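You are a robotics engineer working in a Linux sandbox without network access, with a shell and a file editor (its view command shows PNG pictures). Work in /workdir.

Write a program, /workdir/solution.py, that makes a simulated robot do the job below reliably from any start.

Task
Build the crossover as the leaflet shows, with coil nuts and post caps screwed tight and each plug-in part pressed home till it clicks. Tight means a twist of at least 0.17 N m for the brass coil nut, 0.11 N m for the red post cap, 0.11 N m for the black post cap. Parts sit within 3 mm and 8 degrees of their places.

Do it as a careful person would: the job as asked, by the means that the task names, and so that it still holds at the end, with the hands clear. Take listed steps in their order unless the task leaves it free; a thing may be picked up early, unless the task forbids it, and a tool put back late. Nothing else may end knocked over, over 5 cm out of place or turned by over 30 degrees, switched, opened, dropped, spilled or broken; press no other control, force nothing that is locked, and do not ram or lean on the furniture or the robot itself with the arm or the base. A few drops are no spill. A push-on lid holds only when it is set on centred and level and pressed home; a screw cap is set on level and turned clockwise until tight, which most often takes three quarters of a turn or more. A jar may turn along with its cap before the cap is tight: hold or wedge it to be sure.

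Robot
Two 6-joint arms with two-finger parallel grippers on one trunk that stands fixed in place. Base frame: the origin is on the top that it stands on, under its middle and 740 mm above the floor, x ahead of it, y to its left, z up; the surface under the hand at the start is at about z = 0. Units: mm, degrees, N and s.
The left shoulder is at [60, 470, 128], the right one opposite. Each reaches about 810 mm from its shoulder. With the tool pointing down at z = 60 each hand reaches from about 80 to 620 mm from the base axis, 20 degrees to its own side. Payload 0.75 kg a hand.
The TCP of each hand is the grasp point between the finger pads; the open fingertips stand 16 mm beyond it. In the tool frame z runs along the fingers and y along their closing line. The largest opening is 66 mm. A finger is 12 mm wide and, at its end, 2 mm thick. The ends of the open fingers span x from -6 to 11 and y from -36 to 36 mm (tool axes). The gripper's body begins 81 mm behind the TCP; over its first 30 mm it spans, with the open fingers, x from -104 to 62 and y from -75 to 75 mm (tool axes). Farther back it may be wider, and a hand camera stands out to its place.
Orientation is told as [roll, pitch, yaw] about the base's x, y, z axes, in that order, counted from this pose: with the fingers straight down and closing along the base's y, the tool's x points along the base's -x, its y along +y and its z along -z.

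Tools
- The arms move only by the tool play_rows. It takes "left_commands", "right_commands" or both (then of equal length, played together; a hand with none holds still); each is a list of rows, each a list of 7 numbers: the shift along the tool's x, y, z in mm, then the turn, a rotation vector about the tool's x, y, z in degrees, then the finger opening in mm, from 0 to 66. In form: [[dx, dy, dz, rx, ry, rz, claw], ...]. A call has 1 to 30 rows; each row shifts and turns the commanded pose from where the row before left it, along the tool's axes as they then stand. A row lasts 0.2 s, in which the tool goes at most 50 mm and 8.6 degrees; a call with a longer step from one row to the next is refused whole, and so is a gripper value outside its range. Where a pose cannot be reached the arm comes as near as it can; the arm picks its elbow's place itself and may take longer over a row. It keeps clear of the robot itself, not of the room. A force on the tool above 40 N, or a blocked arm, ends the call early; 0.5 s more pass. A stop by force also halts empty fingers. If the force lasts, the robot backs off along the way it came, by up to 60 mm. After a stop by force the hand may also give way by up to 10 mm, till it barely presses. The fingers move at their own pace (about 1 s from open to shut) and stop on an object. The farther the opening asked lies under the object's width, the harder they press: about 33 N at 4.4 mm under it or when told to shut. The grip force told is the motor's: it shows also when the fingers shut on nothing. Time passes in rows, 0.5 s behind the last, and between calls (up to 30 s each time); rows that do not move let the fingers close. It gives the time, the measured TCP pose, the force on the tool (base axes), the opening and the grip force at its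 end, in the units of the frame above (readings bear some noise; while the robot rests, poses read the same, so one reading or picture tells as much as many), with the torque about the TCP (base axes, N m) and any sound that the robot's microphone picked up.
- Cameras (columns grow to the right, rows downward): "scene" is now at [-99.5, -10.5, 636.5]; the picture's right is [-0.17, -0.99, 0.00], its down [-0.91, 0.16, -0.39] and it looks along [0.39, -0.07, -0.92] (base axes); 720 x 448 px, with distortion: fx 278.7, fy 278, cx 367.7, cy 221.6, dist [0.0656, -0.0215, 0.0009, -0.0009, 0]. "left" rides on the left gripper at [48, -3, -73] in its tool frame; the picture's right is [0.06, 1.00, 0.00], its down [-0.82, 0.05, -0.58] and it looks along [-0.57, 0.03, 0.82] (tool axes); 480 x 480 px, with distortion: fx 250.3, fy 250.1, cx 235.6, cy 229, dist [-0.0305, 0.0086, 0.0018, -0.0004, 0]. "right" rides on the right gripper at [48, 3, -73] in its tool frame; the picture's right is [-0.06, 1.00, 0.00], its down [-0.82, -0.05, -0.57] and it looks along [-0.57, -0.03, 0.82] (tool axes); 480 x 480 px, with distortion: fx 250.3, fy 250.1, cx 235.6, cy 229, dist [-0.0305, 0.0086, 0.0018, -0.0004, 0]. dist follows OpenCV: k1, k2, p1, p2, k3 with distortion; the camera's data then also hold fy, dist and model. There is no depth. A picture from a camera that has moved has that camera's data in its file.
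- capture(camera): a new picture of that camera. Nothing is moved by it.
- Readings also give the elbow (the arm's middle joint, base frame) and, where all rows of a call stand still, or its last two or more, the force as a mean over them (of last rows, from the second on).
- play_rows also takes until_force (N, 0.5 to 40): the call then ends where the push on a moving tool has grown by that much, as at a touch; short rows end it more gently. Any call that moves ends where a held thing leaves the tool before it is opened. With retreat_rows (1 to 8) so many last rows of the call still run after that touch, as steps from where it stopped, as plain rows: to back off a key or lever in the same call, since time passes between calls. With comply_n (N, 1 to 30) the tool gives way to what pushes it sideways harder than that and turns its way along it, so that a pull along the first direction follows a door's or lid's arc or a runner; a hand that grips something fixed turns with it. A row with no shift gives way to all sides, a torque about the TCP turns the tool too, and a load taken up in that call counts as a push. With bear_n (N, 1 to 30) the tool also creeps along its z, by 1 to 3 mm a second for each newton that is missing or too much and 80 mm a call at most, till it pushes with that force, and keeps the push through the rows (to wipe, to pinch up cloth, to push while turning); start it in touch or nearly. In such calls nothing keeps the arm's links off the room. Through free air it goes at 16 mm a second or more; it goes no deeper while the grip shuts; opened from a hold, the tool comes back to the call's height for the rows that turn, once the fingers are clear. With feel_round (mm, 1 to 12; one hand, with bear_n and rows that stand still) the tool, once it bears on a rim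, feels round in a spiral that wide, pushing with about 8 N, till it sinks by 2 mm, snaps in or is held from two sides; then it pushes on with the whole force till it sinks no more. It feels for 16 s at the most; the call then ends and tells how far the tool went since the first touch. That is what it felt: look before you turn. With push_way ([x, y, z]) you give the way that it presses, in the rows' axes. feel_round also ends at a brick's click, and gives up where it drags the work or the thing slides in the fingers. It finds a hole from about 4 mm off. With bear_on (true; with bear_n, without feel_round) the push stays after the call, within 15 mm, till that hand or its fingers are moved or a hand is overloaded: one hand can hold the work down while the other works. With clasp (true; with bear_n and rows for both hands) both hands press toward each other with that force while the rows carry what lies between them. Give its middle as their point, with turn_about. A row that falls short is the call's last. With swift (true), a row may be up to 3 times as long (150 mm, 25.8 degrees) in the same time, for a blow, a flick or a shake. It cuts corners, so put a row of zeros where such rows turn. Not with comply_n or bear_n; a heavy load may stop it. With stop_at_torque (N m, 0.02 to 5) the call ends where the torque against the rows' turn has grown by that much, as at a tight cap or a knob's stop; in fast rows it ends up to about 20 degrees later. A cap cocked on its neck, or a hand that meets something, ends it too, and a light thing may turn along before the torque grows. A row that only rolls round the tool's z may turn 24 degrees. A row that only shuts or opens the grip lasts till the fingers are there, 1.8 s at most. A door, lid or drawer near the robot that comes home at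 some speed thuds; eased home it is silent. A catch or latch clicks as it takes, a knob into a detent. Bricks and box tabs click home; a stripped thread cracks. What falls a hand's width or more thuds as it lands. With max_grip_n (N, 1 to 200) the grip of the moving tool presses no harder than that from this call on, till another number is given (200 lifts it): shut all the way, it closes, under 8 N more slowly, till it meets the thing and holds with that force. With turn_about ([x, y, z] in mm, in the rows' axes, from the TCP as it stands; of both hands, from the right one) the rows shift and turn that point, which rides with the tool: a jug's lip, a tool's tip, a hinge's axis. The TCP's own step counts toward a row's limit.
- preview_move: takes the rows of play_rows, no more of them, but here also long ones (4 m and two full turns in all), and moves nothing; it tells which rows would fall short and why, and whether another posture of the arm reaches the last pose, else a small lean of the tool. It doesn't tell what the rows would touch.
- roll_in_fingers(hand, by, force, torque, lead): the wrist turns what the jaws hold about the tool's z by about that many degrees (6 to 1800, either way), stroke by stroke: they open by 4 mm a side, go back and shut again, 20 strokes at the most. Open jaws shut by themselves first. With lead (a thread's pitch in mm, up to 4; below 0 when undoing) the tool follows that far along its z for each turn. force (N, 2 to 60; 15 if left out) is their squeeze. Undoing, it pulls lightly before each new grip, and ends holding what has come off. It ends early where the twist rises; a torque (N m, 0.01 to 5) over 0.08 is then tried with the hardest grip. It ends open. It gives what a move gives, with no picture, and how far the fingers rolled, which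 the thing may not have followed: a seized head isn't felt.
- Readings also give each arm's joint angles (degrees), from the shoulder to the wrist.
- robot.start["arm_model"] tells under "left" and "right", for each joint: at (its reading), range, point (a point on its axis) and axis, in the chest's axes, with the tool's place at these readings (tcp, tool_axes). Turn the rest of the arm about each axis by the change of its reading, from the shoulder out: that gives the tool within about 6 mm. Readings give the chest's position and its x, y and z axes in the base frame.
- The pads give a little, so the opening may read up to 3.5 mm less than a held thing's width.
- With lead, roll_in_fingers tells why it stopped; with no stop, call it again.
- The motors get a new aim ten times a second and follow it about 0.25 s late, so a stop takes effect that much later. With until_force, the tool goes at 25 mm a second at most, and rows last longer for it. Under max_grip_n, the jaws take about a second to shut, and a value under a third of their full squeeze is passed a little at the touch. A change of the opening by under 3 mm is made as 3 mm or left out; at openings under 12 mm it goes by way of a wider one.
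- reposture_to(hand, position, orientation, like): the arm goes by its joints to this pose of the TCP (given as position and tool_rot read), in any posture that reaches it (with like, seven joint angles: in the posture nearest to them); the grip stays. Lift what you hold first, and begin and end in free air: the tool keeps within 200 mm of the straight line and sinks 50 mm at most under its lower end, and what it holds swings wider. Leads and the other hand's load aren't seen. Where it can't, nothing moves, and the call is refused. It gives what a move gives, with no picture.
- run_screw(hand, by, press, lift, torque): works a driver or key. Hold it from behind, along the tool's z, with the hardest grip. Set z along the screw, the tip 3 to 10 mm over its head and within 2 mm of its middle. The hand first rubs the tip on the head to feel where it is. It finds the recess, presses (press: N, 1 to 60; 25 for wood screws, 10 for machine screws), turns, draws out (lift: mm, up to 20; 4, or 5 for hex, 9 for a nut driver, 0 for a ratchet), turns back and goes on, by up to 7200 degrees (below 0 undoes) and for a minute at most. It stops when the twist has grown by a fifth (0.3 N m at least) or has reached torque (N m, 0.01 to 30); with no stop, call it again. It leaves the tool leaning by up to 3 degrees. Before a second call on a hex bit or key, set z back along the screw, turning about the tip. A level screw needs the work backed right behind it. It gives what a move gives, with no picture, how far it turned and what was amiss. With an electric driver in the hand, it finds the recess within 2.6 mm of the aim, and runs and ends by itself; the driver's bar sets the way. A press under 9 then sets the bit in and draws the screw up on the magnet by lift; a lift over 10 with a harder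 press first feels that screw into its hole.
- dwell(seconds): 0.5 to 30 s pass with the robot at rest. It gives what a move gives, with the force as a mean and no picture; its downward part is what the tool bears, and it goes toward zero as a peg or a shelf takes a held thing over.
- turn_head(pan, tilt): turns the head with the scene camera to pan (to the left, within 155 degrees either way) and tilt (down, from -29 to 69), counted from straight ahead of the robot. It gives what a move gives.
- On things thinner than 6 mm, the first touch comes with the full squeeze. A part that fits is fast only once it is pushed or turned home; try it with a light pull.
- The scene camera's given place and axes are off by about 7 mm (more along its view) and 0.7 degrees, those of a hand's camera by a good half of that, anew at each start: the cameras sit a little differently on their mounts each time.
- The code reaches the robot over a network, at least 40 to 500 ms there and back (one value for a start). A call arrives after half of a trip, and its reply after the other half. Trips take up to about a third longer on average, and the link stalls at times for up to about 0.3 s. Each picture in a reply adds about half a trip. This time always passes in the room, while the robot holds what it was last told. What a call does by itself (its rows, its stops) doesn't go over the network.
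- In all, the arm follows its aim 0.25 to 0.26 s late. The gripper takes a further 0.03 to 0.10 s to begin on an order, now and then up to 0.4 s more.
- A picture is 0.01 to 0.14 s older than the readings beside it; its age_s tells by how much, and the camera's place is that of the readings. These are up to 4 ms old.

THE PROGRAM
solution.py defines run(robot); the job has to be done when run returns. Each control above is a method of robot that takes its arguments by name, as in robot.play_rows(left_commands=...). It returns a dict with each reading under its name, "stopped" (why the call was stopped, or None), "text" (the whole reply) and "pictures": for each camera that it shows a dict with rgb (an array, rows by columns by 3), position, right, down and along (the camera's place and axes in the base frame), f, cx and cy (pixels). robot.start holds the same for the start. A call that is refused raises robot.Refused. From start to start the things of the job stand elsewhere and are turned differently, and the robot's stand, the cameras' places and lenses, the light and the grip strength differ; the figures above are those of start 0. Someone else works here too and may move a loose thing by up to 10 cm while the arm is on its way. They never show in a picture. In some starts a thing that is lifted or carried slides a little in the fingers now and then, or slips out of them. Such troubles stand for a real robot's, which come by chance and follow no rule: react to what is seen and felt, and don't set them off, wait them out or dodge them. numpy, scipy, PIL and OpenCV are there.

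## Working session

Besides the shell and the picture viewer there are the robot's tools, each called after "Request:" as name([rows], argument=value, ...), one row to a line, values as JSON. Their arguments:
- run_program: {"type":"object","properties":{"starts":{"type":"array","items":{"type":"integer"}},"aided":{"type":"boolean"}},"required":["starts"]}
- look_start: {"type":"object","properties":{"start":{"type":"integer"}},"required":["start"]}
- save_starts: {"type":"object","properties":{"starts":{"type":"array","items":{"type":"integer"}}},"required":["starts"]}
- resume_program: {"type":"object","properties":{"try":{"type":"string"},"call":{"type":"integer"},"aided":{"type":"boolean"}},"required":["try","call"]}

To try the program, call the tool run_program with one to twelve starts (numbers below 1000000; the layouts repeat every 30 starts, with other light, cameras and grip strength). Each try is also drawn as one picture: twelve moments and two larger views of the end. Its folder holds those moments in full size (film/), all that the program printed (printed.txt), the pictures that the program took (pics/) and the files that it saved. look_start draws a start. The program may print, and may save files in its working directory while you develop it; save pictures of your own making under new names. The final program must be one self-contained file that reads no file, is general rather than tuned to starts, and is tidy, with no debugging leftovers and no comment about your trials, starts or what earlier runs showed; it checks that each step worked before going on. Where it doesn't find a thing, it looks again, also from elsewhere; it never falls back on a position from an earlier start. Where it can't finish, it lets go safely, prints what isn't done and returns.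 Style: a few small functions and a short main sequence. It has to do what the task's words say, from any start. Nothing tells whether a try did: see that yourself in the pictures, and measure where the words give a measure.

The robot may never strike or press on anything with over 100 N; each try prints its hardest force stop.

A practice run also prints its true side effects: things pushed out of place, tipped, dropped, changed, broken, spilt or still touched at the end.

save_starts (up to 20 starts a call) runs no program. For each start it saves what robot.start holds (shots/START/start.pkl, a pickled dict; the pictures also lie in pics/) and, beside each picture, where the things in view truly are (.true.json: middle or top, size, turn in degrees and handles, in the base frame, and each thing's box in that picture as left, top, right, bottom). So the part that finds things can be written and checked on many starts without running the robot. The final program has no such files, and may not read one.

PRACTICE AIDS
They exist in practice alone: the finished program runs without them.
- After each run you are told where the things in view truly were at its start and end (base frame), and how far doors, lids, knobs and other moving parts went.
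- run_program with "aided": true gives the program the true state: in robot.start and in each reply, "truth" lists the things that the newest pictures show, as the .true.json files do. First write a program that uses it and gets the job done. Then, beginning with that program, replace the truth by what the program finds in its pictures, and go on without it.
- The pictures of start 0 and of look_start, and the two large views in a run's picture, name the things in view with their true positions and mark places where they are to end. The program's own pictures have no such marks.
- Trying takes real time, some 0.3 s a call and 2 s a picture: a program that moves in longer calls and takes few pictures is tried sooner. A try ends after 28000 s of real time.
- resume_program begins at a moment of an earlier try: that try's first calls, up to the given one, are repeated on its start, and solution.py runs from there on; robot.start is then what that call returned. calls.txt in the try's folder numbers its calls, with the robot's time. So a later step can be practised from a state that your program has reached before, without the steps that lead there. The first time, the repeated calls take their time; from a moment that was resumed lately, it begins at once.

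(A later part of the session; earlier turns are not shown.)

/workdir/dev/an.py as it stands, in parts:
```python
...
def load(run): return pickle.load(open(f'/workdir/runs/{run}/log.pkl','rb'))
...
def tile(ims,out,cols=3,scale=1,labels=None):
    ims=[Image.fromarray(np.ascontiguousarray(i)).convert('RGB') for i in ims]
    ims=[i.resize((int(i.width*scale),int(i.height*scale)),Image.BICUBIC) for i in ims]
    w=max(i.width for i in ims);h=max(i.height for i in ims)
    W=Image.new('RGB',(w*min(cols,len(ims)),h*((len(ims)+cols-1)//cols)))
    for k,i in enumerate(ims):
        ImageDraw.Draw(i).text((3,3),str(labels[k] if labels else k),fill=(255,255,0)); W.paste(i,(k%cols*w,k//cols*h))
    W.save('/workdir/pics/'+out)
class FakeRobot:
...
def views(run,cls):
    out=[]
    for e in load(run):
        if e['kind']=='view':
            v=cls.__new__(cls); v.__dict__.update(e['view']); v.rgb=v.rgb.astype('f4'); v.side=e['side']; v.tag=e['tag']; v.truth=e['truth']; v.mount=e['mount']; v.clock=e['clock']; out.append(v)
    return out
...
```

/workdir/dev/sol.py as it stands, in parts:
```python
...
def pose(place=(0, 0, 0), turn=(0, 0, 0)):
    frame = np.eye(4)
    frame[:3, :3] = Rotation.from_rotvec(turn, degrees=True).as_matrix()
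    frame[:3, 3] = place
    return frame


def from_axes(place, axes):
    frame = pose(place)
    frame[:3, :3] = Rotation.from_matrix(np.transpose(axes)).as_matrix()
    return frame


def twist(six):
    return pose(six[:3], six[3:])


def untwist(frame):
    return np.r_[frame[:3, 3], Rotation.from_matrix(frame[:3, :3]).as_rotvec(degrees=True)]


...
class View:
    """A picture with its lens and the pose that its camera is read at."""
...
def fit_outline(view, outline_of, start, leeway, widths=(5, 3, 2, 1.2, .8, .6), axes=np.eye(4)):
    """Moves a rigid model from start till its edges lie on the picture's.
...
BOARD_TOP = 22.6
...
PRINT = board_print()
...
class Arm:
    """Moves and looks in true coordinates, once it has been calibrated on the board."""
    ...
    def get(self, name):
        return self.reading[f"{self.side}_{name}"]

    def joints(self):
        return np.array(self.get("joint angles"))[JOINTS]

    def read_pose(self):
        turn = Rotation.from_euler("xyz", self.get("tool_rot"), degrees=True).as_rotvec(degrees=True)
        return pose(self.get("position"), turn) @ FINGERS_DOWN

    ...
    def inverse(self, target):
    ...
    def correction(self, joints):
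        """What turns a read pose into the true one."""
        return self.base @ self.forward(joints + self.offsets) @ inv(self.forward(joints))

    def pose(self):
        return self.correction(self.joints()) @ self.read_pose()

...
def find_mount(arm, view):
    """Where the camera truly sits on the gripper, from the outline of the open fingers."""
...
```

```bash
cd /workdir/dev; cat > b8.py <<'EOF'
from an import *
from sol import *
import os
np.set_printoptions(precision=2,suppress=True,linewidth=200)
if not os.path.exists('b8.pkl'):
  D=[]
  for o in pickle.load(open('b2.pkl','rb')):
    h=o['h']; s=int(o['run'][-1]); a=Arm(FakeRobot(s),h); a.reading=o['e']['st']
    v=View(o['e']['pic']); v.gap=a.get('finger_gap'); v.pose=np.eye(4)
    f=fit_outline(v,lambda _:PRINT,o['T'],(10,10,10,4,4,4)); 
    D.append(dict(s=s,h=h,q=a.joints(),tool=a.read_pose(),cam=inv(f.frame),mount=find_mount(a,v),rm=a.read_mount,cmd=pose(o['e']['cmd'][0])@from_axes((0,0,0),o['e']['cmd'][1].T),read=v.read))
  pickle.dump(D,open('b8.pkl','wb'))
D=pickle.load(open('b8.pkl','rb'))
for s,c in((0,(290,25)),(3,(240,-25)),(5,(340,25))):
  board=pose((*c,BOARD_TOP),(0,0,-90))
  for h in('left','right'):
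    a=Arm(FakeRobot(s),h); O=[d for d in D if d['s']==s and d['h']==h]
    M=np.array([d['mount'][0] for d in O]); mount=a.read_mount@twist(np.median(M,0))
    def res(x,full=False):
        a.offsets,a.base=x[:6],pose(a.shoulder)@twist(x[6:12])@pose(-a.shoulder)
        m=pose((4,0,16))@pose(turn=x[12:15])@pose((-4,0,-16))@mount
        E=np.array([untwist(inv(a.correction(d['q'])@d['tool']@pose(x[15:18]))@board@d['cam']@inv(m)) for d in O])
        return E if full else np.r_[(E/[.5,.5,.5,.2,.2,.2]).ravel(),x/np.array([1,1,1,6,3,6]+[15,15,8,.2,.2,.01]+[.4]*3+[3,3,3])]
    x=least_squares(res,np.zeros(18)).x; E=res(x,True)
    print(s,h,'dq',x[:6],'base',x[6:12],'rot',x[12:15],'tool',x[15:],'res',E.std(0),'mountsd',M.std(0)[:3])
    if s==5 and h=='left':
        for d,e in zip(O,E): print(d['q'],e,(a.inverse(d['cmd'])-d['q']) if not setattr(a,'reading',{h+'_joint angles':np.insert(d['q'],2,0)}) else 0)
EOF
python3 b8.py
```

```text
0 left dq [ 0.16  0.02  0.19 -0.64  0.52 -0.38] base [ 2.08 -0.76 -0.91  0.01 -0.17 -0.  ] rot [-0.1  -0.32  0.01] tool [-0.28  0.07 -0.46] res [0.16 0.11 0.17 0.06 0.12 0.03] mountsd [0.02 0.04 0.05]
0 right dq [ 1.69 -0.01 -0.33 -5.7  -0.03  1.65] base [-2.5   4.56 -2.9  -0.09 -0.06  0.  ] rot [-0.14 -0.1   0.01] tool [-0.18  0.08 -0.44] res [0.25 0.11 0.2  0.09 0.15 0.04] mountsd [0.04 0.05 0.07]
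3 left dq [ 1.59  0.33 -0.71 -4.85  0.47 -0.06] base [-2.12 -3.73 -3.34 -0.01 -0.09 -0.  ] rot [ 0.23 -0.32  0.  ] tool [-0.05  0.24 -1.79] res [0.28 0.12 0.17 0.08 0.17 0.04] mountsd [0.03 0.05 0.07]
3 right dq [ 0.29  0.02 -0.18 -0.95 -2.39 -7.85] base [-8.86  0.8  -2.3   0.05 -0.13  0.  ] rot [ 0.15 -0.18 -0.04] tool [ 0.05 -0.15 -1.25] res [0.23 0.13 0.17 0.07 0.14 0.04] mountsd [0.03 0.04 0.05]
5 left dq [-0.55  0.16 -0.19  1.31  0.48 -1.  ] base [-0.24  0.06 -1.85  0.07 -0.28  0.  ] rot [-0.21 -0.27  0.  ] tool [ 0.    0.06 -1.49] res [0.35 0.18 0.17 0.11 0.26 0.05] mountsd [0.03 0.08 0.1 ]
[45.3 28.6 61.5 17.6 92.5 46.9] [-0.44 -0.13 -0.22  0.12  0.33 -0.01] [ 0.18  1.05 -1.24  0.12  0.78  0.35]
[ 59.5  44.7  31.1   0.1 104.  -30.1] [ 0.03  0.06  0.16 -0.08 -0.07  0.09] [ 0.23 -0.21  1.06 -0.13 -0.61 -0.25]
[ 52.9  32.5  65.7  17.1  78.  -41.2] [-0.11 -0.35  0.15  0.05 -0.06 -0.09] [-0.15 -1.62  0.14  0.27  0.01 -0.3 ]
[54.7 42.  50.4  5.8 79.3 54. ] [ 0.07  0.13 -0.05  0.19  0.06  0.02] [ 0.09  0.37 -0.28  0.08  0.1   0.04]
[ 53.   29.6  73.9 -12.4  69.2  56.2] [ 0.43  0.21 -0.34 -0.09 -0.82 -0.04] [-0.16 -1.75  0.33 -0.31  0.04  0.18]
[ 46.6  49.9  36.2  11.1 103.8  48. ] [-0.57 -0.13  0.1  -0.03  0.34  0.01] [-0.17  0.52 -0.34  0.07  0.16  0.09]
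[ 56.6  36.   65.3   8.5  68.1 -35.6] [-0.2   0.02  0.18 -0.03 -0.03 -0.1 ] [ 0.16 -1.75  0.    0.27  0.   -0.11]
[47.  34.5 55.7 17.8 94.6 49.1] [-0.08 -0.09  0.02  0.06  0.34 -0.  ] [ 0.   -1.9  -0.41  0.04  0.14  0.22]
[48.4 38.4 42.8  0.6 98.4 48.8] [ 1.13 -0.04 -0.33  0.02 -0.36  0.06] [ 0.36  0.72 -0.8  -0.57  0.52 -0.11]
[50.6 49.  37.3  9.9 92.5  6.3] [-0.25 -0.06 -0.06  0.13  0.09 -0.03] [ 0.2   0.71 -0.82  0.06  0.3  -0.  ]
[ 58.7  47.9  42.6   0.   91.3 -31. ] [ 0.01  0.01  0.31 -0.01  0.05 -0.  ] [ 0.15 -1.76 -0.   -0.03  0.01 -0.22]
[ 57.   48.9  31.    0.   99.9 -32.9] [ 0.02  0.09  0.09 -0.02 -0.06 -0.  ] [ 0.09  0.21  0.27 -0.03 -0.23 -0.09]
[54.7 37.3 48.8  5.7 87.3 54.6] [-0.04 -0.22 -0.09  0.03  0.12  0.02] [-0.13 -1.56 -0.22  0.12  0.26  0.06]
[49.3 23.4 79.3  6.9 71.1 47.6] [ 0.03  0.07 -0.11 -0.01  0.02  0.01] [ 0.02 -1.26 -0.48 -0.01  0.49 -0.11]
[51.7 36.  60.7  0.4 82.9 51.9] [-0.13  0.07 -0.1  -0.14  0.03 -0.  ] [ 0.27  0.66 -0.93 -0.37  0.7  -0.01]
[ 59.7  42.2  47.6  -0.2  90.  -29.9] [ 0.33  0.35  0.02 -0.01 -0.01 -0.  ] [ 0.14  0.7  -0.93  0.17  0.48 -0.33]
[ 58.   38.4  55.9 -13.5  75.4  16. ] [ 0.16 -0.27 -0.12 -0.37 -0.25 -0.05] [-0.06 -2.11  0.63 -0.03 -0.19  0.28]
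[55.6 31.3 71.8 -7.3 61.7 56.3] [ 0.15  0.11 -0.06  0.1  -0.31  0.09] [-0.11 -1.62 -0.06  0.08  0.28  0.26]
[ 58.1  27.4  77.6 -13.5  68.7  62.3] [-0.61  0.04  0.26 -0.11  0.18  0.03] [ 0.12 -1.88  0.46 -0.1   0.27 -0.08]
[54.5 36.9 59.1  7.8 67.4  6.2] [-0.12 -0.07  0.01  0.02 -0.12 -0.  ] [-0.12  0.71 -1.07  0.24  0.81 -0.15]
[ 52.8  49.5  36.9   2.2 107.9   8.1] [ 0.1   0.41 -0.06  0.04  0.22  0.03] [-0.03  1.35 -1.85 -0.08  1.11  0.03]
[ 51.5  45.5  47.1  11.5 102.5   8.6] [ 0.09 -0.2   0.23  0.09  0.23 -0.03] [-0.23 -1.9   0.16  0.36  0.28  0.16]
5 right dq [ 0.67 -0.04  0.11 -2.78  1.88 -1.47] base [ 5.23  4.05 -3.28 -0.13 -0.23  0.  ] rot [-0.01 -0.18  0.  ] tool [-0.11  0.06 -0.68] res [0.3  0.17 0.2  0.06 0.14 0.06] mountsd [0.03 0.05 0.06]
```

```bash
cd /workdir/dev; cat > p1.py <<'EOF'
from an import *
from sol import *
V=[v for v in views('008_start5',View) if v.tag]
tile([(255*(v.rgb[40:330,90:380]/255)**.75).astype('u1') for v in V],'a.png',6,1.1,[v.tag for v in V])
EOF
python3 p1.py
```

```text
(no output)
```

View /workdir/pics/a.png

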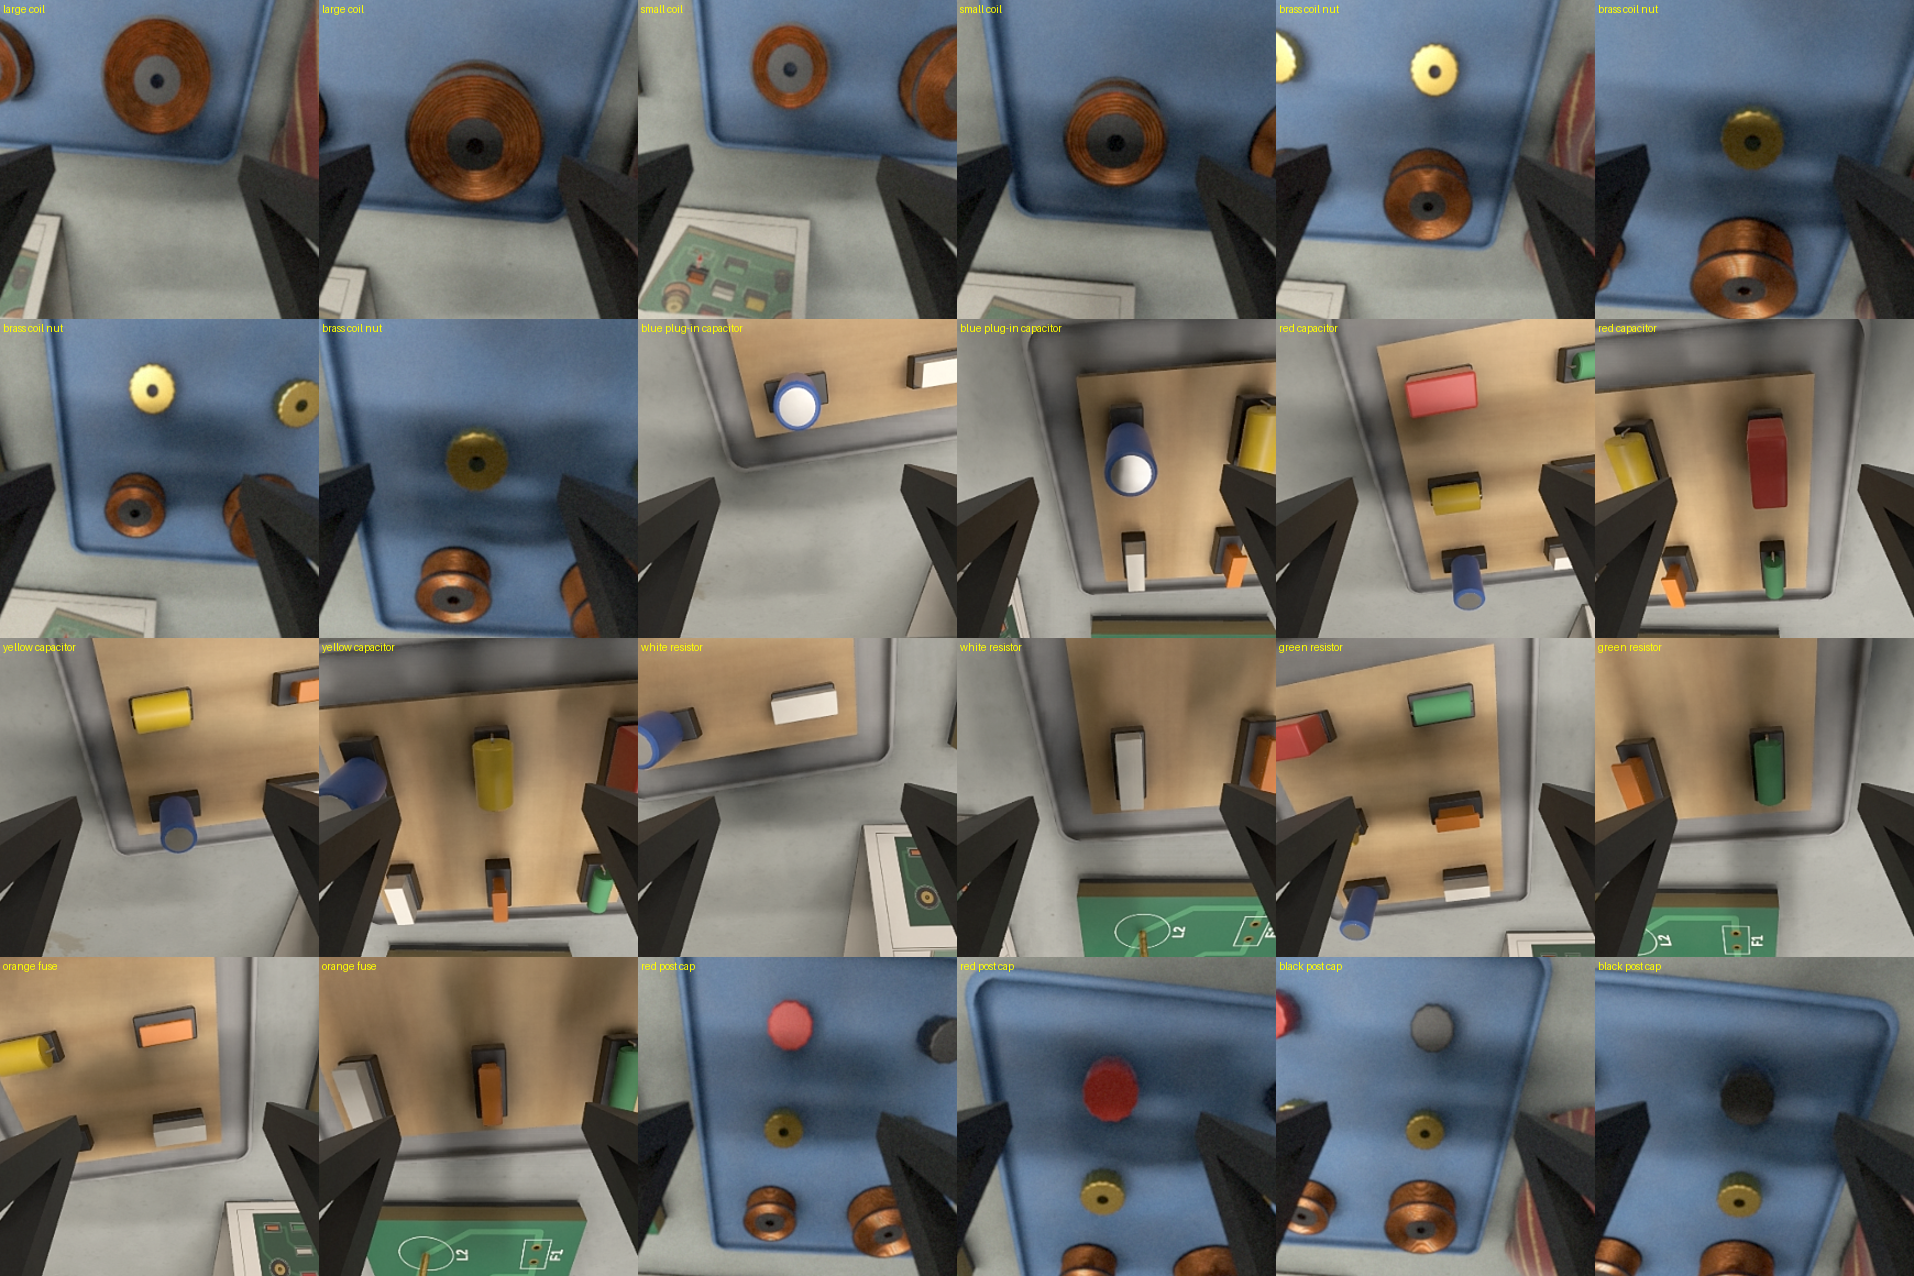

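```bash
cd /workdir; ls dev dev/src; wc -l dev/src/*.py
```

```text
dev:
an.py
b1.py
b2.pkl
b2.py
b3.py
b4.py
b5.py
b6.py
b7.py
b8.pkl
b8.py
build.sh
e2.py
e3.py
e4.py
f1.py
f2.py
f3.pkl
f3.py
logwrap.py
mont.py
p1.py
sol.py
src
v1.py
xlib.py

dev/src:
10_geometry.py
20_vision.py
30_board.py
40_arm.py
50_setup.py
   55 dev/src/10_geometry.py
  113 dev/src/20_vision.py
   51 dev/src/30_board.py
  156 dev/src/40_arm.py
   48 dev/src/50_setup.py
  423 total
```

```bash
cd /workdir/dev; cat src/10_geometry.py src/20_vision.py src/30_board.py
```

```text
from collections import namedtuple

import cv2
import numpy as np
from numpy.linalg import inv, norm
from scipy.optimize import least_squares
from scipy.spatial.transform import Rotation


# ---------------------------------------------------------------- poses (4 x 4, mm and degrees)

def pose(place=(0, 0, 0), turn=(0, 0, 0)):
    frame = np.eye(4)
    frame[:3, :3] = Rotation.from_rotvec(turn, degrees=True).as_matrix()
    frame[:3, 3] = place
    return frame


def from_axes(place, axes):
    frame = pose(place)
    frame[:3, :3] = Rotation.from_matrix(np.transpose(axes)).as_matrix()
    return frame


def twist(six):
    return pose(six[:3], six[3:])


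def untwist(frame):
    return np.r_[frame[:3, 3], Rotation.from_matrix(frame[:3, :3]).as_rotvec(degrees=True)]


def apply(frame, points):
    return np.asarray(points, float) @ frame[:3, :3].T + frame[:3, 3]


def raised(frame, height):
    return pose((0, 0, height)) @ frame


def unit(vectors):
    return vectors / (norm(vectors, axis=-1, keepdims=True) + 1e-12)


FINGERS_DOWN = pose(turn=(0, 180, 0))


def downward(place, yaw=0.0, pitch=0.0):
    return pose(place, (0, 0, yaw)) @ pose(turn=(0, pitch, 0)) @ FINGERS_DOWN


class Trouble(Exception):
    """A step did not work."""


# ---------------------------------------------------------------- fitting outlines to a picture

class View:
    """A picture with its lens and the pose that its camera is read at."""

    def __init__(self, picture):
        self.rgb = picture["rgb"].astype(np.float32)
        self.focal = np.array([picture["f"], picture["fy"]])
        self.middle = np.array([picture["cx"], picture["cy"]])
        self.dist = picture["dist"]
        self.read = from_axes(picture["position"], [picture[k] for k in ("right", "down", "along")])
        self.pose = self.read

    def project(self, points):
        x, y = np.moveaxis(points[..., :2] / np.maximum(points[..., 2:], 1), -1, 0)
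        k1, k2, p1, p2, _ = self.dist
        r = np.minimum(x * x + y * y, 4)
        gain = 1 + k1 * r + k2 * r * r
        bent = [x * gain + 2 * p1 * x * y + p2 * (r + 2 * x * x), y * gain + 2 * p2 * x * y + p1 * (r + 2 * y * y)]
        return np.stack(bent, -1) * self.focal + self.middle

    def pixels(self, frame, points):
        return self.project(apply(inv(self.pose) @ frame, points))

    def sample(self, pixels, image=None):
        pixels = pixels.astype(np.float32)
        return cv2.remap(self.rgb if image is None else image, pixels[..., 0], pixels[..., 1],
                         cv2.INTER_LINEAR, borderMode=cv2.BORDER_REPLICATE)

    def contains(self, pixels):
        return ((pixels > 3) & (pixels < np.array(self.rgb.shape[1::-1]) - 4)).all(-1)


# An edge point is a row: place (3), direction (3), outward normal (3), colour contrast (3), thin-line flag.
BRIGHT, DARK, GREENER, REDDER = np.array([[.5, .5, .5], [-.5, -.5, -.5], [-1, 1, 0], [1, -1, 0]])


def edges(points, along, outward, contrast, thin=False):
    columns = np.broadcast_arrays(points, along, outward, contrast)
    return np.c_[np.hstack(columns), np.full(len(points), thin)]


def segment(a, b, outward, contrast, thin=False, step=2.0, trim=1.5):
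    a, b = np.array(a, float), np.array(b, float)
    length = norm(b - a)
    run = np.linspace(trim, length - trim, max(2, int(length / step)))
    return edges(a + run[:, None] * unit(b - a), unit(b - a), outward, contrast, thin)


def circle(middle, radius, contrast, thin=False, step=2.0):
    angle = np.linspace(0, 2 * np.pi, max(10, int(2 * np.pi * radius / step)), endpoint=False)
    outward = np.c_[np.cos(angle), np.sin(angle), 0 * angle]
    return edges(middle + radius * outward, np.cross((0, 0, 1), outward), outward, contrast, thin)


def rectangle(middle, half, contrast, thin=False, step=2.0):
    sides = [((1, 0, 0), (0, 1, 0)), ((0, 1, 0), (1, 0, 0)), ((-1, 0, 0), (0, 1, 0)), ((0, -1, 0), (1, 0, 0))]
    half = np.array([*half, 0])
    return np.vstack([segment(middle + half * np.subtract(out, run), middle + half * np.add(out, run),
                              out, contrast, thin, step) for out, run in sides])


def edge_candidates(view, frame, outline, span):
    """Searches across each edge point. Gives pixels, normals, and the offsets and strengths of what lies there."""
    at = view.pixels(frame, outline[:, :3])
    along = unit(view.pixels(frame, outline[:, :3] + .1 * outline[:, 3:6]) - at)
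    normal = along[:, ::-1] * (1, -1)
    normal *= np.sign(((view.pixels(frame, outline[:, :3] + .1 * outline[:, 6:9]) - at) * normal).sum(1))[:, None]
    steps = np.arange(-span - 3, span + 3.1, .5)
    grid = at[:, None] + steps[:, None] * normal[:, None]
    profile = sum(view.sample(grid + k * along[:, None]) for k in (-1, 0, 1)) / 3
    level = cv2.blur(profile, (13, 1))[:, 6:-6] + 15
    step = ((profile[:, 4:-8] - profile[:, 8:-4]) / level * outline[:, None, 9:12]).sum(2)
    sides = profile[:, 1:-11].mean(2), profile[:, 11:-1].mean(2)
    crest = profile[:, 6:-6].mean(2)
    ridge = (crest - sum(sides) / 2) / level.mean(2) * (crest > np.maximum(*sides) + 2)
    score = np.maximum(np.where(outline[:, 12:] > 0, ridge, step), 0)
    before, here, after = score[:, :-2], score[:, 1:-1], score[:, 2:]
    offset = steps[7:-7] + np.clip(.25 * (before - after) / np.minimum(before - 2 * here + after, -1e-6), -.25, .25)
    return at, normal, offset, np.where((here > before) & (here >= after), here ** 2 / (here ** 2 + .01), 0)


Fit = namedtuple("Fit", "frame share count")


def fit_outline(view, outline_of, start, leeway, widths=(5, 3, 2, 1.2, .8, .6), axes=np.eye(4)):
    """Moves a rigid model from start till its edges lie on the picture's.

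    leeway is how far it is expected to shift and turn along axes, which ride with it."""
    def frame_at(six):
        return start @ axes @ twist(six) @ inv(axes)

    six, stiffness = np.zeros(6), 1 / np.square(leeway)
    for width in widths:
        frame = frame_at(six)
        outline = outline_of(frame)
        outline = outline[view.contains(view.pixels(frame, outline[:, :3]))]
        if len(outline) < 8:
            return Fit(start, 0.0, 0.0)
        at, normal, offset, strength = edge_candidates(view, frame, outline, np.ceil(2.5 * width))
        slopes = np.stack([((view.pixels(frame_at(six + .01 * e), outline[:, :3]) - at) * normal).sum(1) / .01
                           for e in np.eye(6)], 1)
        change = np.zeros(6)
        for _ in range(5):
            weight = strength * np.exp(-.5 * ((offset - (slopes @ change)[:, None]) / width) ** 2)
            total = weight.sum(1)
            found, trust = (weight * offset).sum(1) / (total + 1e-9), total / (total + .15)
            pull = slopes.T * trust / width ** 2
            change = np.linalg.solve(pull @ slopes + np.diag(stiffness), pull @ found - stiffness * six)
        six = six + change
    return Fit(frame_at(six), trust.mean(), trust.sum())


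# ---------------------------------------------------------------- the board (x to the right, y away, z = 0 on its top)

BOARD_TOP = 22.6
SPOTS = {"L1": (-88, 36), "L2": (90, 36), "IN+": (-105, -52), "IN-": (-48, -52), "C1": (-22, 52),
         "C2": (30, 52), "C3": (-22, 0), "R1": (30, 0), "R2": (30, -52), "F1": (90, -52)}
SOCKETS = ("C1", "C2", "C3", "R1", "R2", "F1")
TRACKS = [((-105, -35), (-105, 0)), ((-105, 0), (-88, 36)), ((-88, 36), (-42, 49)), ((-3, 52), (11, 52)),
          ((50, 48.7), (90, 36)), ((90, 36), (118, 0)), ((118, 0), (118, -52)), ((60, -52), (60, -20)),
          ((60, -20), (49, -9.3)), ((11, 0), (-3, 0)), ((-48, 0), (-48, -35)), ((-31, -52), (11, -52))]


def spot(name, height=0.0):
    return np.array([*SPOTS[name], height])


def board_print():
    marks = [rectangle(np.zeros(3), (130, 85), GREENER, step=4),
             circle(spot("L1"), 28.74, BRIGHT, thin=True), circle(spot("L2"), 21.68, BRIGHT, thin=True),
             circle(spot("IN+"), 15, REDDER), circle(spot("IN-"), 15, REDDER)]
    for name in SOCKETS:
        marks.append(rectangle(spot(name), (18.73, 10.18), BRIGHT, thin=True))
        for side in (-9.5, 9.5):
            marks += [circle(spot(name) + (side, 0, 0), 4.25, BRIGHT), circle(spot(name) + (side, 0, 0), 2, DARK)]
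    for a, b in TRACKS:
        a, b = np.array([*a, 0.]), np.array([*b, 0.])
        across = np.cross(unit(b - a), (0, 0, 1))
        marks += [segment(a + 2.92 * out, b + 2.92 * out, out, BRIGHT, step=3, trim=3) for out in (across, -across)]
    return np.vstack(marks)


PRINT = board_print()


def match_board(view, guess, span, turns, heights=(-10, 0, 10)):
    """Coarse pose of the board: where its white print correlates best with the picture laid flat."""
    pattern = np.zeros((191, 281), np.float32)
    for x, y in np.round(PRINT[PRINT[:, 12] > 0, :2] + (140, 95)).astype(int):
        cv2.circle(pattern, (x, y), 1, 1, -1)
    pattern = cv2.GaussianBlur(pattern, (0, 0), 1.2) - cv2.GaussianBlur(pattern, (0, 0), 5)
    grey = cv2.GaussianBlur(np.log(view.rgb.mean(2) + 15), (0, 0), .8)
    lines = np.minimum(cv2.morphologyEx(grey, cv2.MORPH_TOPHAT, np.ones((9, 9))), .4)
    lines = np.pad(cv2.GaussianBlur(lines, (0, 0), 1)[1:-1, 1:-1], 1)
    x, y = np.meshgrid(np.arange(-140 - span, 141 + span), np.arange(-95 - span, 96 + span))
    matches = []
    for frame in (guess @ pose((0, 0, height), (0, 0, turn)) for turn in turns for height in heights):
        flat = view.sample(view.pixels(frame, np.stack([x, y, 0 * x], -1)), lines)
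        _, score, _, where = cv2.minMaxLoc(cv2.matchTemplate(flat, pattern, cv2.TM_CCORR))
        matches.append((score, frame @ pose((where[0] - span, where[1] - span, 0))))
    return max(matches, key=lambda match: match[0])[1]
```

```bash
cd /workdir/dev; cat src/40_arm.py src/50_setup.py; cat logwrap.py e4.py build.sh an.py
```

```text
# ---------------------------------------------------------------- one arm with its camera

JOINTS = [0, 1, 3, 4, 5, 6]
FINGER = np.array([(14.11, 13.9, -12), (8.67, .38, 16.55), (-1.08, -.15, 15.16), (-17.85, 4.61, -30)])


def finger_outline(gap):
    lines = []
    for side in (1, -1):
        corners = (FINGER + (0, gap / 2, 0)) * (1, side, 1)
        for a, b, outward in zip(corners, corners[1:], [(1, 0, 0), (0, -side, 0), (0, -side, 0)]):
            lines.append(segment(a, b, outward, DARK, trim=2.5))
    return np.vstack(lines)


class Arm:
    """Moves and looks in true coordinates, once it has been calibrated on the board."""

    def __init__(self, robot, side):
        self.robot, self.side, self.reading = robot, side, robot.start
        self.sign = 1 if side == "left" else -1
        self.model = robot.start["arm_model"][side]
        self.chest = from_axes(robot.start["chest position"], robot.start["chest axes"])
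        self.shoulder = apply(self.chest, self.model["point"][1])
        self.aim = self.read_pose()
        self.opening = 66.0
        self.read_mount = inv(self.aim) @ View(robot.start["pictures"][side]).read
        self.mount = self.read_mount
        self.offsets, self.base = np.zeros(6), np.eye(4)

    def get(self, name):
        return self.reading[f"{self.side}_{name}"]

    def joints(self):
        return np.array(self.get("joint angles"))[JOINTS]

    def read_pose(self):
        turn = Rotation.from_euler("xyz", self.get("tool_rot"), degrees=True).as_rotvec(degrees=True)
        return pose(self.get("position"), turn) @ FINGERS_DOWN

    def forward(self, joints):
        frame = self.chest
        for joint, angle in zip(JOINTS, joints):
            point = np.array(self.model["point"][joint])
            turn = pose(turn=unit(np.array(self.model["axis"][joint])) * (angle - self.model["at"][joint]))
            frame = frame @ pose(point - apply(turn, point)) @ turn
        return frame @ from_axes(self.model["tcp"], self.model["tool_axes"])

    def inverse(self, target):
        joints = self.joints()
        for _ in range(40):
            here = inv(self.forward(joints))
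            error = untwist(here @ target)
            if norm(error) < .02:
                return joints
            slopes = np.stack([untwist(here @ self.forward(joints + .01 * e)) / .01 for e in np.eye(6)], 1)
            change = np.linalg.lstsq(slopes, error, rcond=None)[0]
            joints = joints + change / max(1, abs(change).max() / 15)
            joints[2] = max(joints[2], 2)
        raise Trouble(f"the {self.side} hand cannot reach {np.round(target[:3, 3])}")

    def correction(self, joints):
        """What turns a read pose into the true one."""
        return self.base @ self.forward(joints + self.offsets) @ inv(self.forward(joints))

    def pose(self):
        return self.correction(self.joints()) @ self.read_pose()

    def command_for(self, target):
        return self.forward(self.inverse(inv(self.base) @ target) - self.offsets)

    def look(self):
        view = View(self.robot.capture(camera=self.side)["pictures"][self.side])
        view.joints, view.gap = self.joints(), self.get("finger_gap")
        view.read_tool, view.tool = self.read_pose(), self.pose()
        view.pose = view.tool @ self.mount
        return view

    def call(self, control, **arguments):
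        self.reading = getattr(self.robot, control)(**arguments)
        return self.reading

    def rows_to(self, aim, step=35.0):
        """Rows along the straight line from the present aim to a new one."""
        shift, turn = aim[:3, 3] - self.aim[:3, 3], untwist(inv(self.aim) @ aim)[3:]
        count = int(max(1, np.ceil(norm(shift) / step), np.ceil(norm(turn) / 8)))
        rows = []
        for _ in range(count):
            six = np.r_[shift @ self.aim[:3, :3], turn] / count
            rows.append([*map(float, six), float(self.opening)])
            self.aim = self.aim @ twist(six)
        return rows

    def still(self, count):
        return [[0.0] * 6 + [float(self.opening)]] * count

    def play(self, rows, **options):
        for first in range(0, len(rows), 30):
            reply = self.call("play_rows", **{f"{self.side}_commands": rows[first:first + 30]}, **options)
            if reply["stopped"] or "bear_n" in options or any("out of reach" in key for key in reply):
                self.aim = self.read_pose()
                break
        return reply

    def go(self, *targets, step=35.0, **options):
        rows = [row for target in targets for row in self.rows_to(self.command_for(target), step)]
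        return self.play(rows + self.still(1), **options)

    def grip(self, opening, **options):
        self.opening = opening
        self.play(self.still(1), **options)
        return self.get("finger_gap")

    def nudge(self, goal, now):
        """Shifts and turns the command by what parts the pose now from the goal."""
        turn = untwist(inv(now) @ goal)[3:]
        return self.play(self.rows_to(pose(goal[:3, 3] - now[:3, 3]) @ self.aim @ pose(turn=turn), 10) + self.still(1))

    def settle(self, goal, within=(.6, .6, 1.0), tries=8):
        """Works the hand through its joints' friction till the readings say that it is at the goal."""
        for _ in range(tries):
            now = self.pose()
            if (abs(goal[:3, 3] - now[:3, 3]) < within).all():
                break
            self.nudge(goal, now)


def find_mount(arm, view):
    """Where the camera truly sits on the gripper, from the outline of the open fingers."""
    outline = finger_outline(view.gap)
    fits = [fit_outline(view, lambda _: outline, view.pose @ inv(arm.read_mount) @ pose(shift), (4, 4, 4, .1, .1, .1),
                        (8, 5, 3, 2, 1.2, .8, .6), arm.read_mount)
            for shift in [(0, 0, 0), (5, 0, 0), (-5, 0, 0), (0, 5, 0), (0, -5, 0)]]
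    best = max(fits, key=lambda fit: fit.count)
    return untwist(inv(arm.read_mount) @ inv(best.frame) @ view.pose), best.share


def calibrate(arm, board, sightings):
    """Fits the joints' offsets, the arm's stand and the camera's tilt to pictures of the board."""
    mounts = [find_mount(arm, view) for view, _ in sightings]
    clear = [six for six, share in mounts if share > .8 * max(share for _, share in mounts)]
    by_fingers = arm.read_mount @ twist(np.median(clear, 0))
    tips = pose((4, 0, 16))
    spread = np.array([1, 1, 1, 6, 3, 6] + [15, 15, 8, .2, .2, 3] + [.4] * 3)

    def misfit(values):
        arm.offsets, arm.base = values[:6], pose(arm.shoulder) @ twist(values[6:12]) @ pose(-arm.shoulder)
        arm.mount = tips @ pose(turn=values[12:]) @ inv(tips) @ by_fingers
        errors = [untwist(inv(arm.correction(view.joints) @ view.read_tool) @ board @ camera @ inv(arm.mount))
                  for view, camera in sightings]
        return np.r_[np.ravel(np.divide(errors, [.5, .5, .5, .2, .2, .2])), values / spread]

    solution = least_squares(misfit, np.zeros(15), loss="soft_l1", f_scale=2, max_nfev=12)
    misfit(solution.x)


# ---------------------------------------------------------------- finding the board and calibrating

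def park(arm):
    here = arm.pose()
    arm.go(raised(here, max(0, 130 - here[2, 3])), downward((270, arm.sign * 300, 170)))


def sight_board(view, guess, span, turns):
    fit = fit_outline(view, lambda _: PRINT, match_board(view, guess, span, turns), (10, 10, 10, 4, 4, 4))
    return fit.frame if fit.share > .5 and fit.count > 250 else None


def find_board(arm):
    for x, y in [(260, 50), (200, 50), (320, 50), (260, 150), (260, -20)]:
        arm.go(downward((x, arm.sign * y, 200), 0, 20))
        view = arm.look()
        board = sight_board(view, pose((290, 0, BOARD_TOP), (0, 0, -90)), 130, range(-18, 19, 3))
        if board is not None:
            return pose((*board[:2, 3], BOARD_TOP), (0, 0, np.degrees(np.arctan2(board[1, 0], board[0, 0]))))
    raise Trouble("the board was not found")


def survey_board(arm, board):
    """Looks at the board from several sides and calibrates the arm on it."""
    sightings, guess = [], board
    for x, y, z, yaw, pitch in [(20, 50, 140, 0, 20), (60, 70, 110, 0, 0), (20, 60, 110, -45, 10),
                                (-10, 30, 110, -90, 15), (-30, 0, 110, -90, -5), (-10, 100, 120, -45, 30)]:
        place = np.array([board[0, 3] + x, board[1, 3] + arm.sign * y, z])
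        target = downward(place, arm.sign * yaw, pitch)
        while stretch(arm, target) > 590:
            target = pose(10 * unit(arm.shoulder - place)) @ target
        arm.go(target)
        view = arm.look()
        seen = sight_board(view, guess, 30, range(-12, 13, 3))
        if seen is not None:
            sightings.append((view, inv(seen) @ view.pose))
            guess = seen
    if len(sightings) < 4:
        raise Trouble(f"the {arm.side} camera does not see the board well enough")
    calibrate(arm, board, sightings)
    return sightings


def stretch(arm, target):
    """Distance from the shoulder to the wrist; the arm is straight at about 605 mm."""
    return norm(apply(target, (0, 0, -200)) - arm.shoulder)



import pickle, time
np.set_printoptions(precision=2, suppress=True, linewidth=200)
LOG = []
_look = Arm.look
def look_logged(self, tag=""):
    view = _look(self)
    LOG.append(dict(kind="view", side=self.side, view=view.__dict__, tag=tag, clock=self.reading["clock"], truth=self.robot.last_truth if hasattr(self.robot, "last_truth") else None, mount=self.mount))
    return view
Arm.look = look_logged
class Spy:
    def __init__(self, robot):
        self._r = robot; self.start = robot.start; self.Refused = robot.Refused; self.last_truth = robot.start.get("truth"); self.n = 0
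    def __getattr__(self, name):
        f = getattr(self._r, name)
        def g(**k):
            r = f(**k); self.n += 1
            if r.get("truth"): self.last_truth = r["truth"]
            if name != "capture": LOG.append(dict(kind=name, n=self.n, args=k, reply={a: b for a, b in r.items() if a not in ("pictures", "truth")}))
            return r
        return g
def savelog():
    for e in LOG:
        if e["kind"] == "view": e["view"] = dict(e["view"]); e["view"]["rgb"] = e["view"]["rgb"].astype("u1")
    pickle.dump(LOG, open("log.pkl", "wb"))
def truth(robot, name, k=0):
    return [t for t in robot.last_truth if t["name"] == name][k]
STD = ("clock", "left_", "right_", "chest", "head", "left joints", "right joints")
def extra(r):
    return " | ".join(l for l in r["text"].split("\n") if not l.startswith(STD))
def say(arm, tag):
    r = arm.reading; p = arm.pose()
    print(f"[{arm.robot.n}] {tag}: p", p[:3, 3], "z-axis", np.degrees(p[:2, 2]), "F", arm.get("contact_force"), "M", arm.get("moment"), "gap", arm.get("finger_gap"), arm.get("grip_force"), "j7", arm.joints()[5], r["stopped"], extra(r))
def run(robot):
  robot=Spy(robot)
  try:
    arms=L,R=Arm(robot,'left'),Arm(robot,'right')
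    park(R); t=time.process_time(); board=find_board(L); print('board',board[:3,3],time.process_time()-t)
    tb=np.array(truth(robot,'crossover board')['centre']); tb[2]=BOARD_TOP
    toworld=board@inv(pose(tb,(0,0,-90)))
    for a in arms:
        t=time.process_time(); S=survey_board(a,board); print(len(S),a.offsets,untwist(a.base),untwist(inv(a.read_mount)@a.mount),time.process_time()-t)
        print(np.array([untwist(inv(a.correction(v.joints)@v.read_tool)@board@c@inv(a.mount)) for v,c in S]).std(0))
        park(a)
    things=list(robot.start['truth'])
    LOG.append(dict(kind='world',toworld=toworld,things=things,board=board))
    for th in things:
        n=th['name']
        if 'tray' in n or 'crossover' in n or 'cloth' in n: continue
        a=L if th['centre'][1]>0 else R
        c=apply(toworld,th['centre']); top=th['foot_top_z'][1]
        if a is L:
            a.go(downward((c[0]+25,c[1],100))); a.look(n)
            a.go(downward((c[0]+3,c[1],top+22),0)); a.look(n)
            a.go(downward((c[0]+3,c[1],100),0))
        else:
            yaw=th['yaw']+180
            a.go(downward((c[0]+25,c[1],120),0)); a.look(n)
            a.go(downward((c[0],c[1],120),yaw),downward((c[0],c[1],max(top+22,80)),yaw)); a.look(n)
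            a.go(downward((c[0],c[1],120),yaw))
  finally: savelog()
#!/bin/bash
# build.sh            -> final program;  build.sh exp.py -> program + experiment (its run() wins)
cd /workdir/dev; cat src/*.py > /workdir/solution.py
if [ -n "$1" ]; then cat logwrap.py "$@" >> /workdir/solution.py; fi
cat src/*.py > sol.py
python3 -m py_compile /workdir/solution.py && rm -rf /workdir/__pycache__
import pickle, numpy as np, cv2, glob
from scipy.spatial.transform import Rotation as Rot
from PIL import Image, ImageDraw
def load(run): return pickle.load(open(f'/workdir/runs/{run}/log.pkl','rb'))
def K(p): return np.array([[p['f'],0,p['cx']],[0,p['fy'],p['cy']],[0,0,1]])
def camR(p):
    U,_,V=np.linalg.svd(np.array([p['right'],p['down'],p['along']]).T); return U@V
def proj(p,R,t,P):
    c=(np.asarray(P,float)-t)@R
    x,y=c[...,0]/c[...,2],c[...,1]/c[...,2]; k1,k2,p1,p2,k3=p['dist']; r=x*x+y*y
    g=1+k1*r+k2*r*r
    return np.stack([p['f']*(x*g+2*p1*x*y+p2*(r+2*x*x))+p['cx'],p['fy']*(y*g+p1*(r+2*y*y)+2*p2*x*y)+p['cy']],-1)
def ortho(p,R,t,c,z,s=3,W=150,H=105):
    u=np.arange(-W*s,W*s+1)/s; v=np.arange(H*s,-H*s-1,-1)/s
    U,V=np.meshgrid(u,v); P=np.stack([c[0]+V,c[1]-U,np.full_like(U,z)],-1)
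    q=proj(p,R,t,P).astype('f4'); q[((P-t)@R)[...,2]<10]=-1
    return cv2.remap(p['rgb'],q[...,0],q[...,1],cv2.INTER_CUBIC)
def tile(ims,out,cols=3,scale=1,labels=None):
    ims=[Image.fromarray(np.ascontiguousarray(i)).convert('RGB') for i in ims]
    ims=[i.resize((int(i.width*scale),int(i.height*scale)),Image.BICUBIC) for i in ims]
    w=max(i.width for i in ims);h=max(i.height for i in ims)
    W=Image.new('RGB',(w*min(cols,len(ims)),h*((len(ims)+cols-1)//cols)))
    for k,i in enumerate(ims):
        ImageDraw.Draw(i).text((3,3),str(labels[k] if labels else k),fill=(255,255,0)); W.paste(i,(k%cols*w,k//cols*h))
    W.save('/workdir/pics/'+out)
class FakeRobot:
    def __init__(s,n): s.start=pickle.load(open(f'/workdir/shots/{n}/start.pkl','rb'))
def views(run,cls):
    out=[]
    for e in load(run):
        if e['kind']=='view':
            v=cls.__new__(cls); v.__dict__.update(e['view']); v.rgb=v.rgb.astype('f4'); v.side=e['side']; v.tag=e['tag']; v.truth=e['truth']; v.mount=e['mount']; v.clock=e['clock']; out.append(v)
    return out
def draw(v,pts,col=(255,0,255),im=None,scale=1,gamma=.7):
    if im is None: im=cv2.resize((255*(v.rgb/255)**gamma).astype('u1'),None,fx=scale,fy=scale,interpolation=cv2.INTER_CUBIC)
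    for q in np.asarray(pts).reshape(-1,2):
        x,y=np.round((q+.5)*scale-.5).astype(int)
        if 0<=x<im.shape[1] and 0<=y<im.shape[0]: cv2.circle(im,(x,y),1 if scale>1.5 else 0,col,-1)
    return im
```

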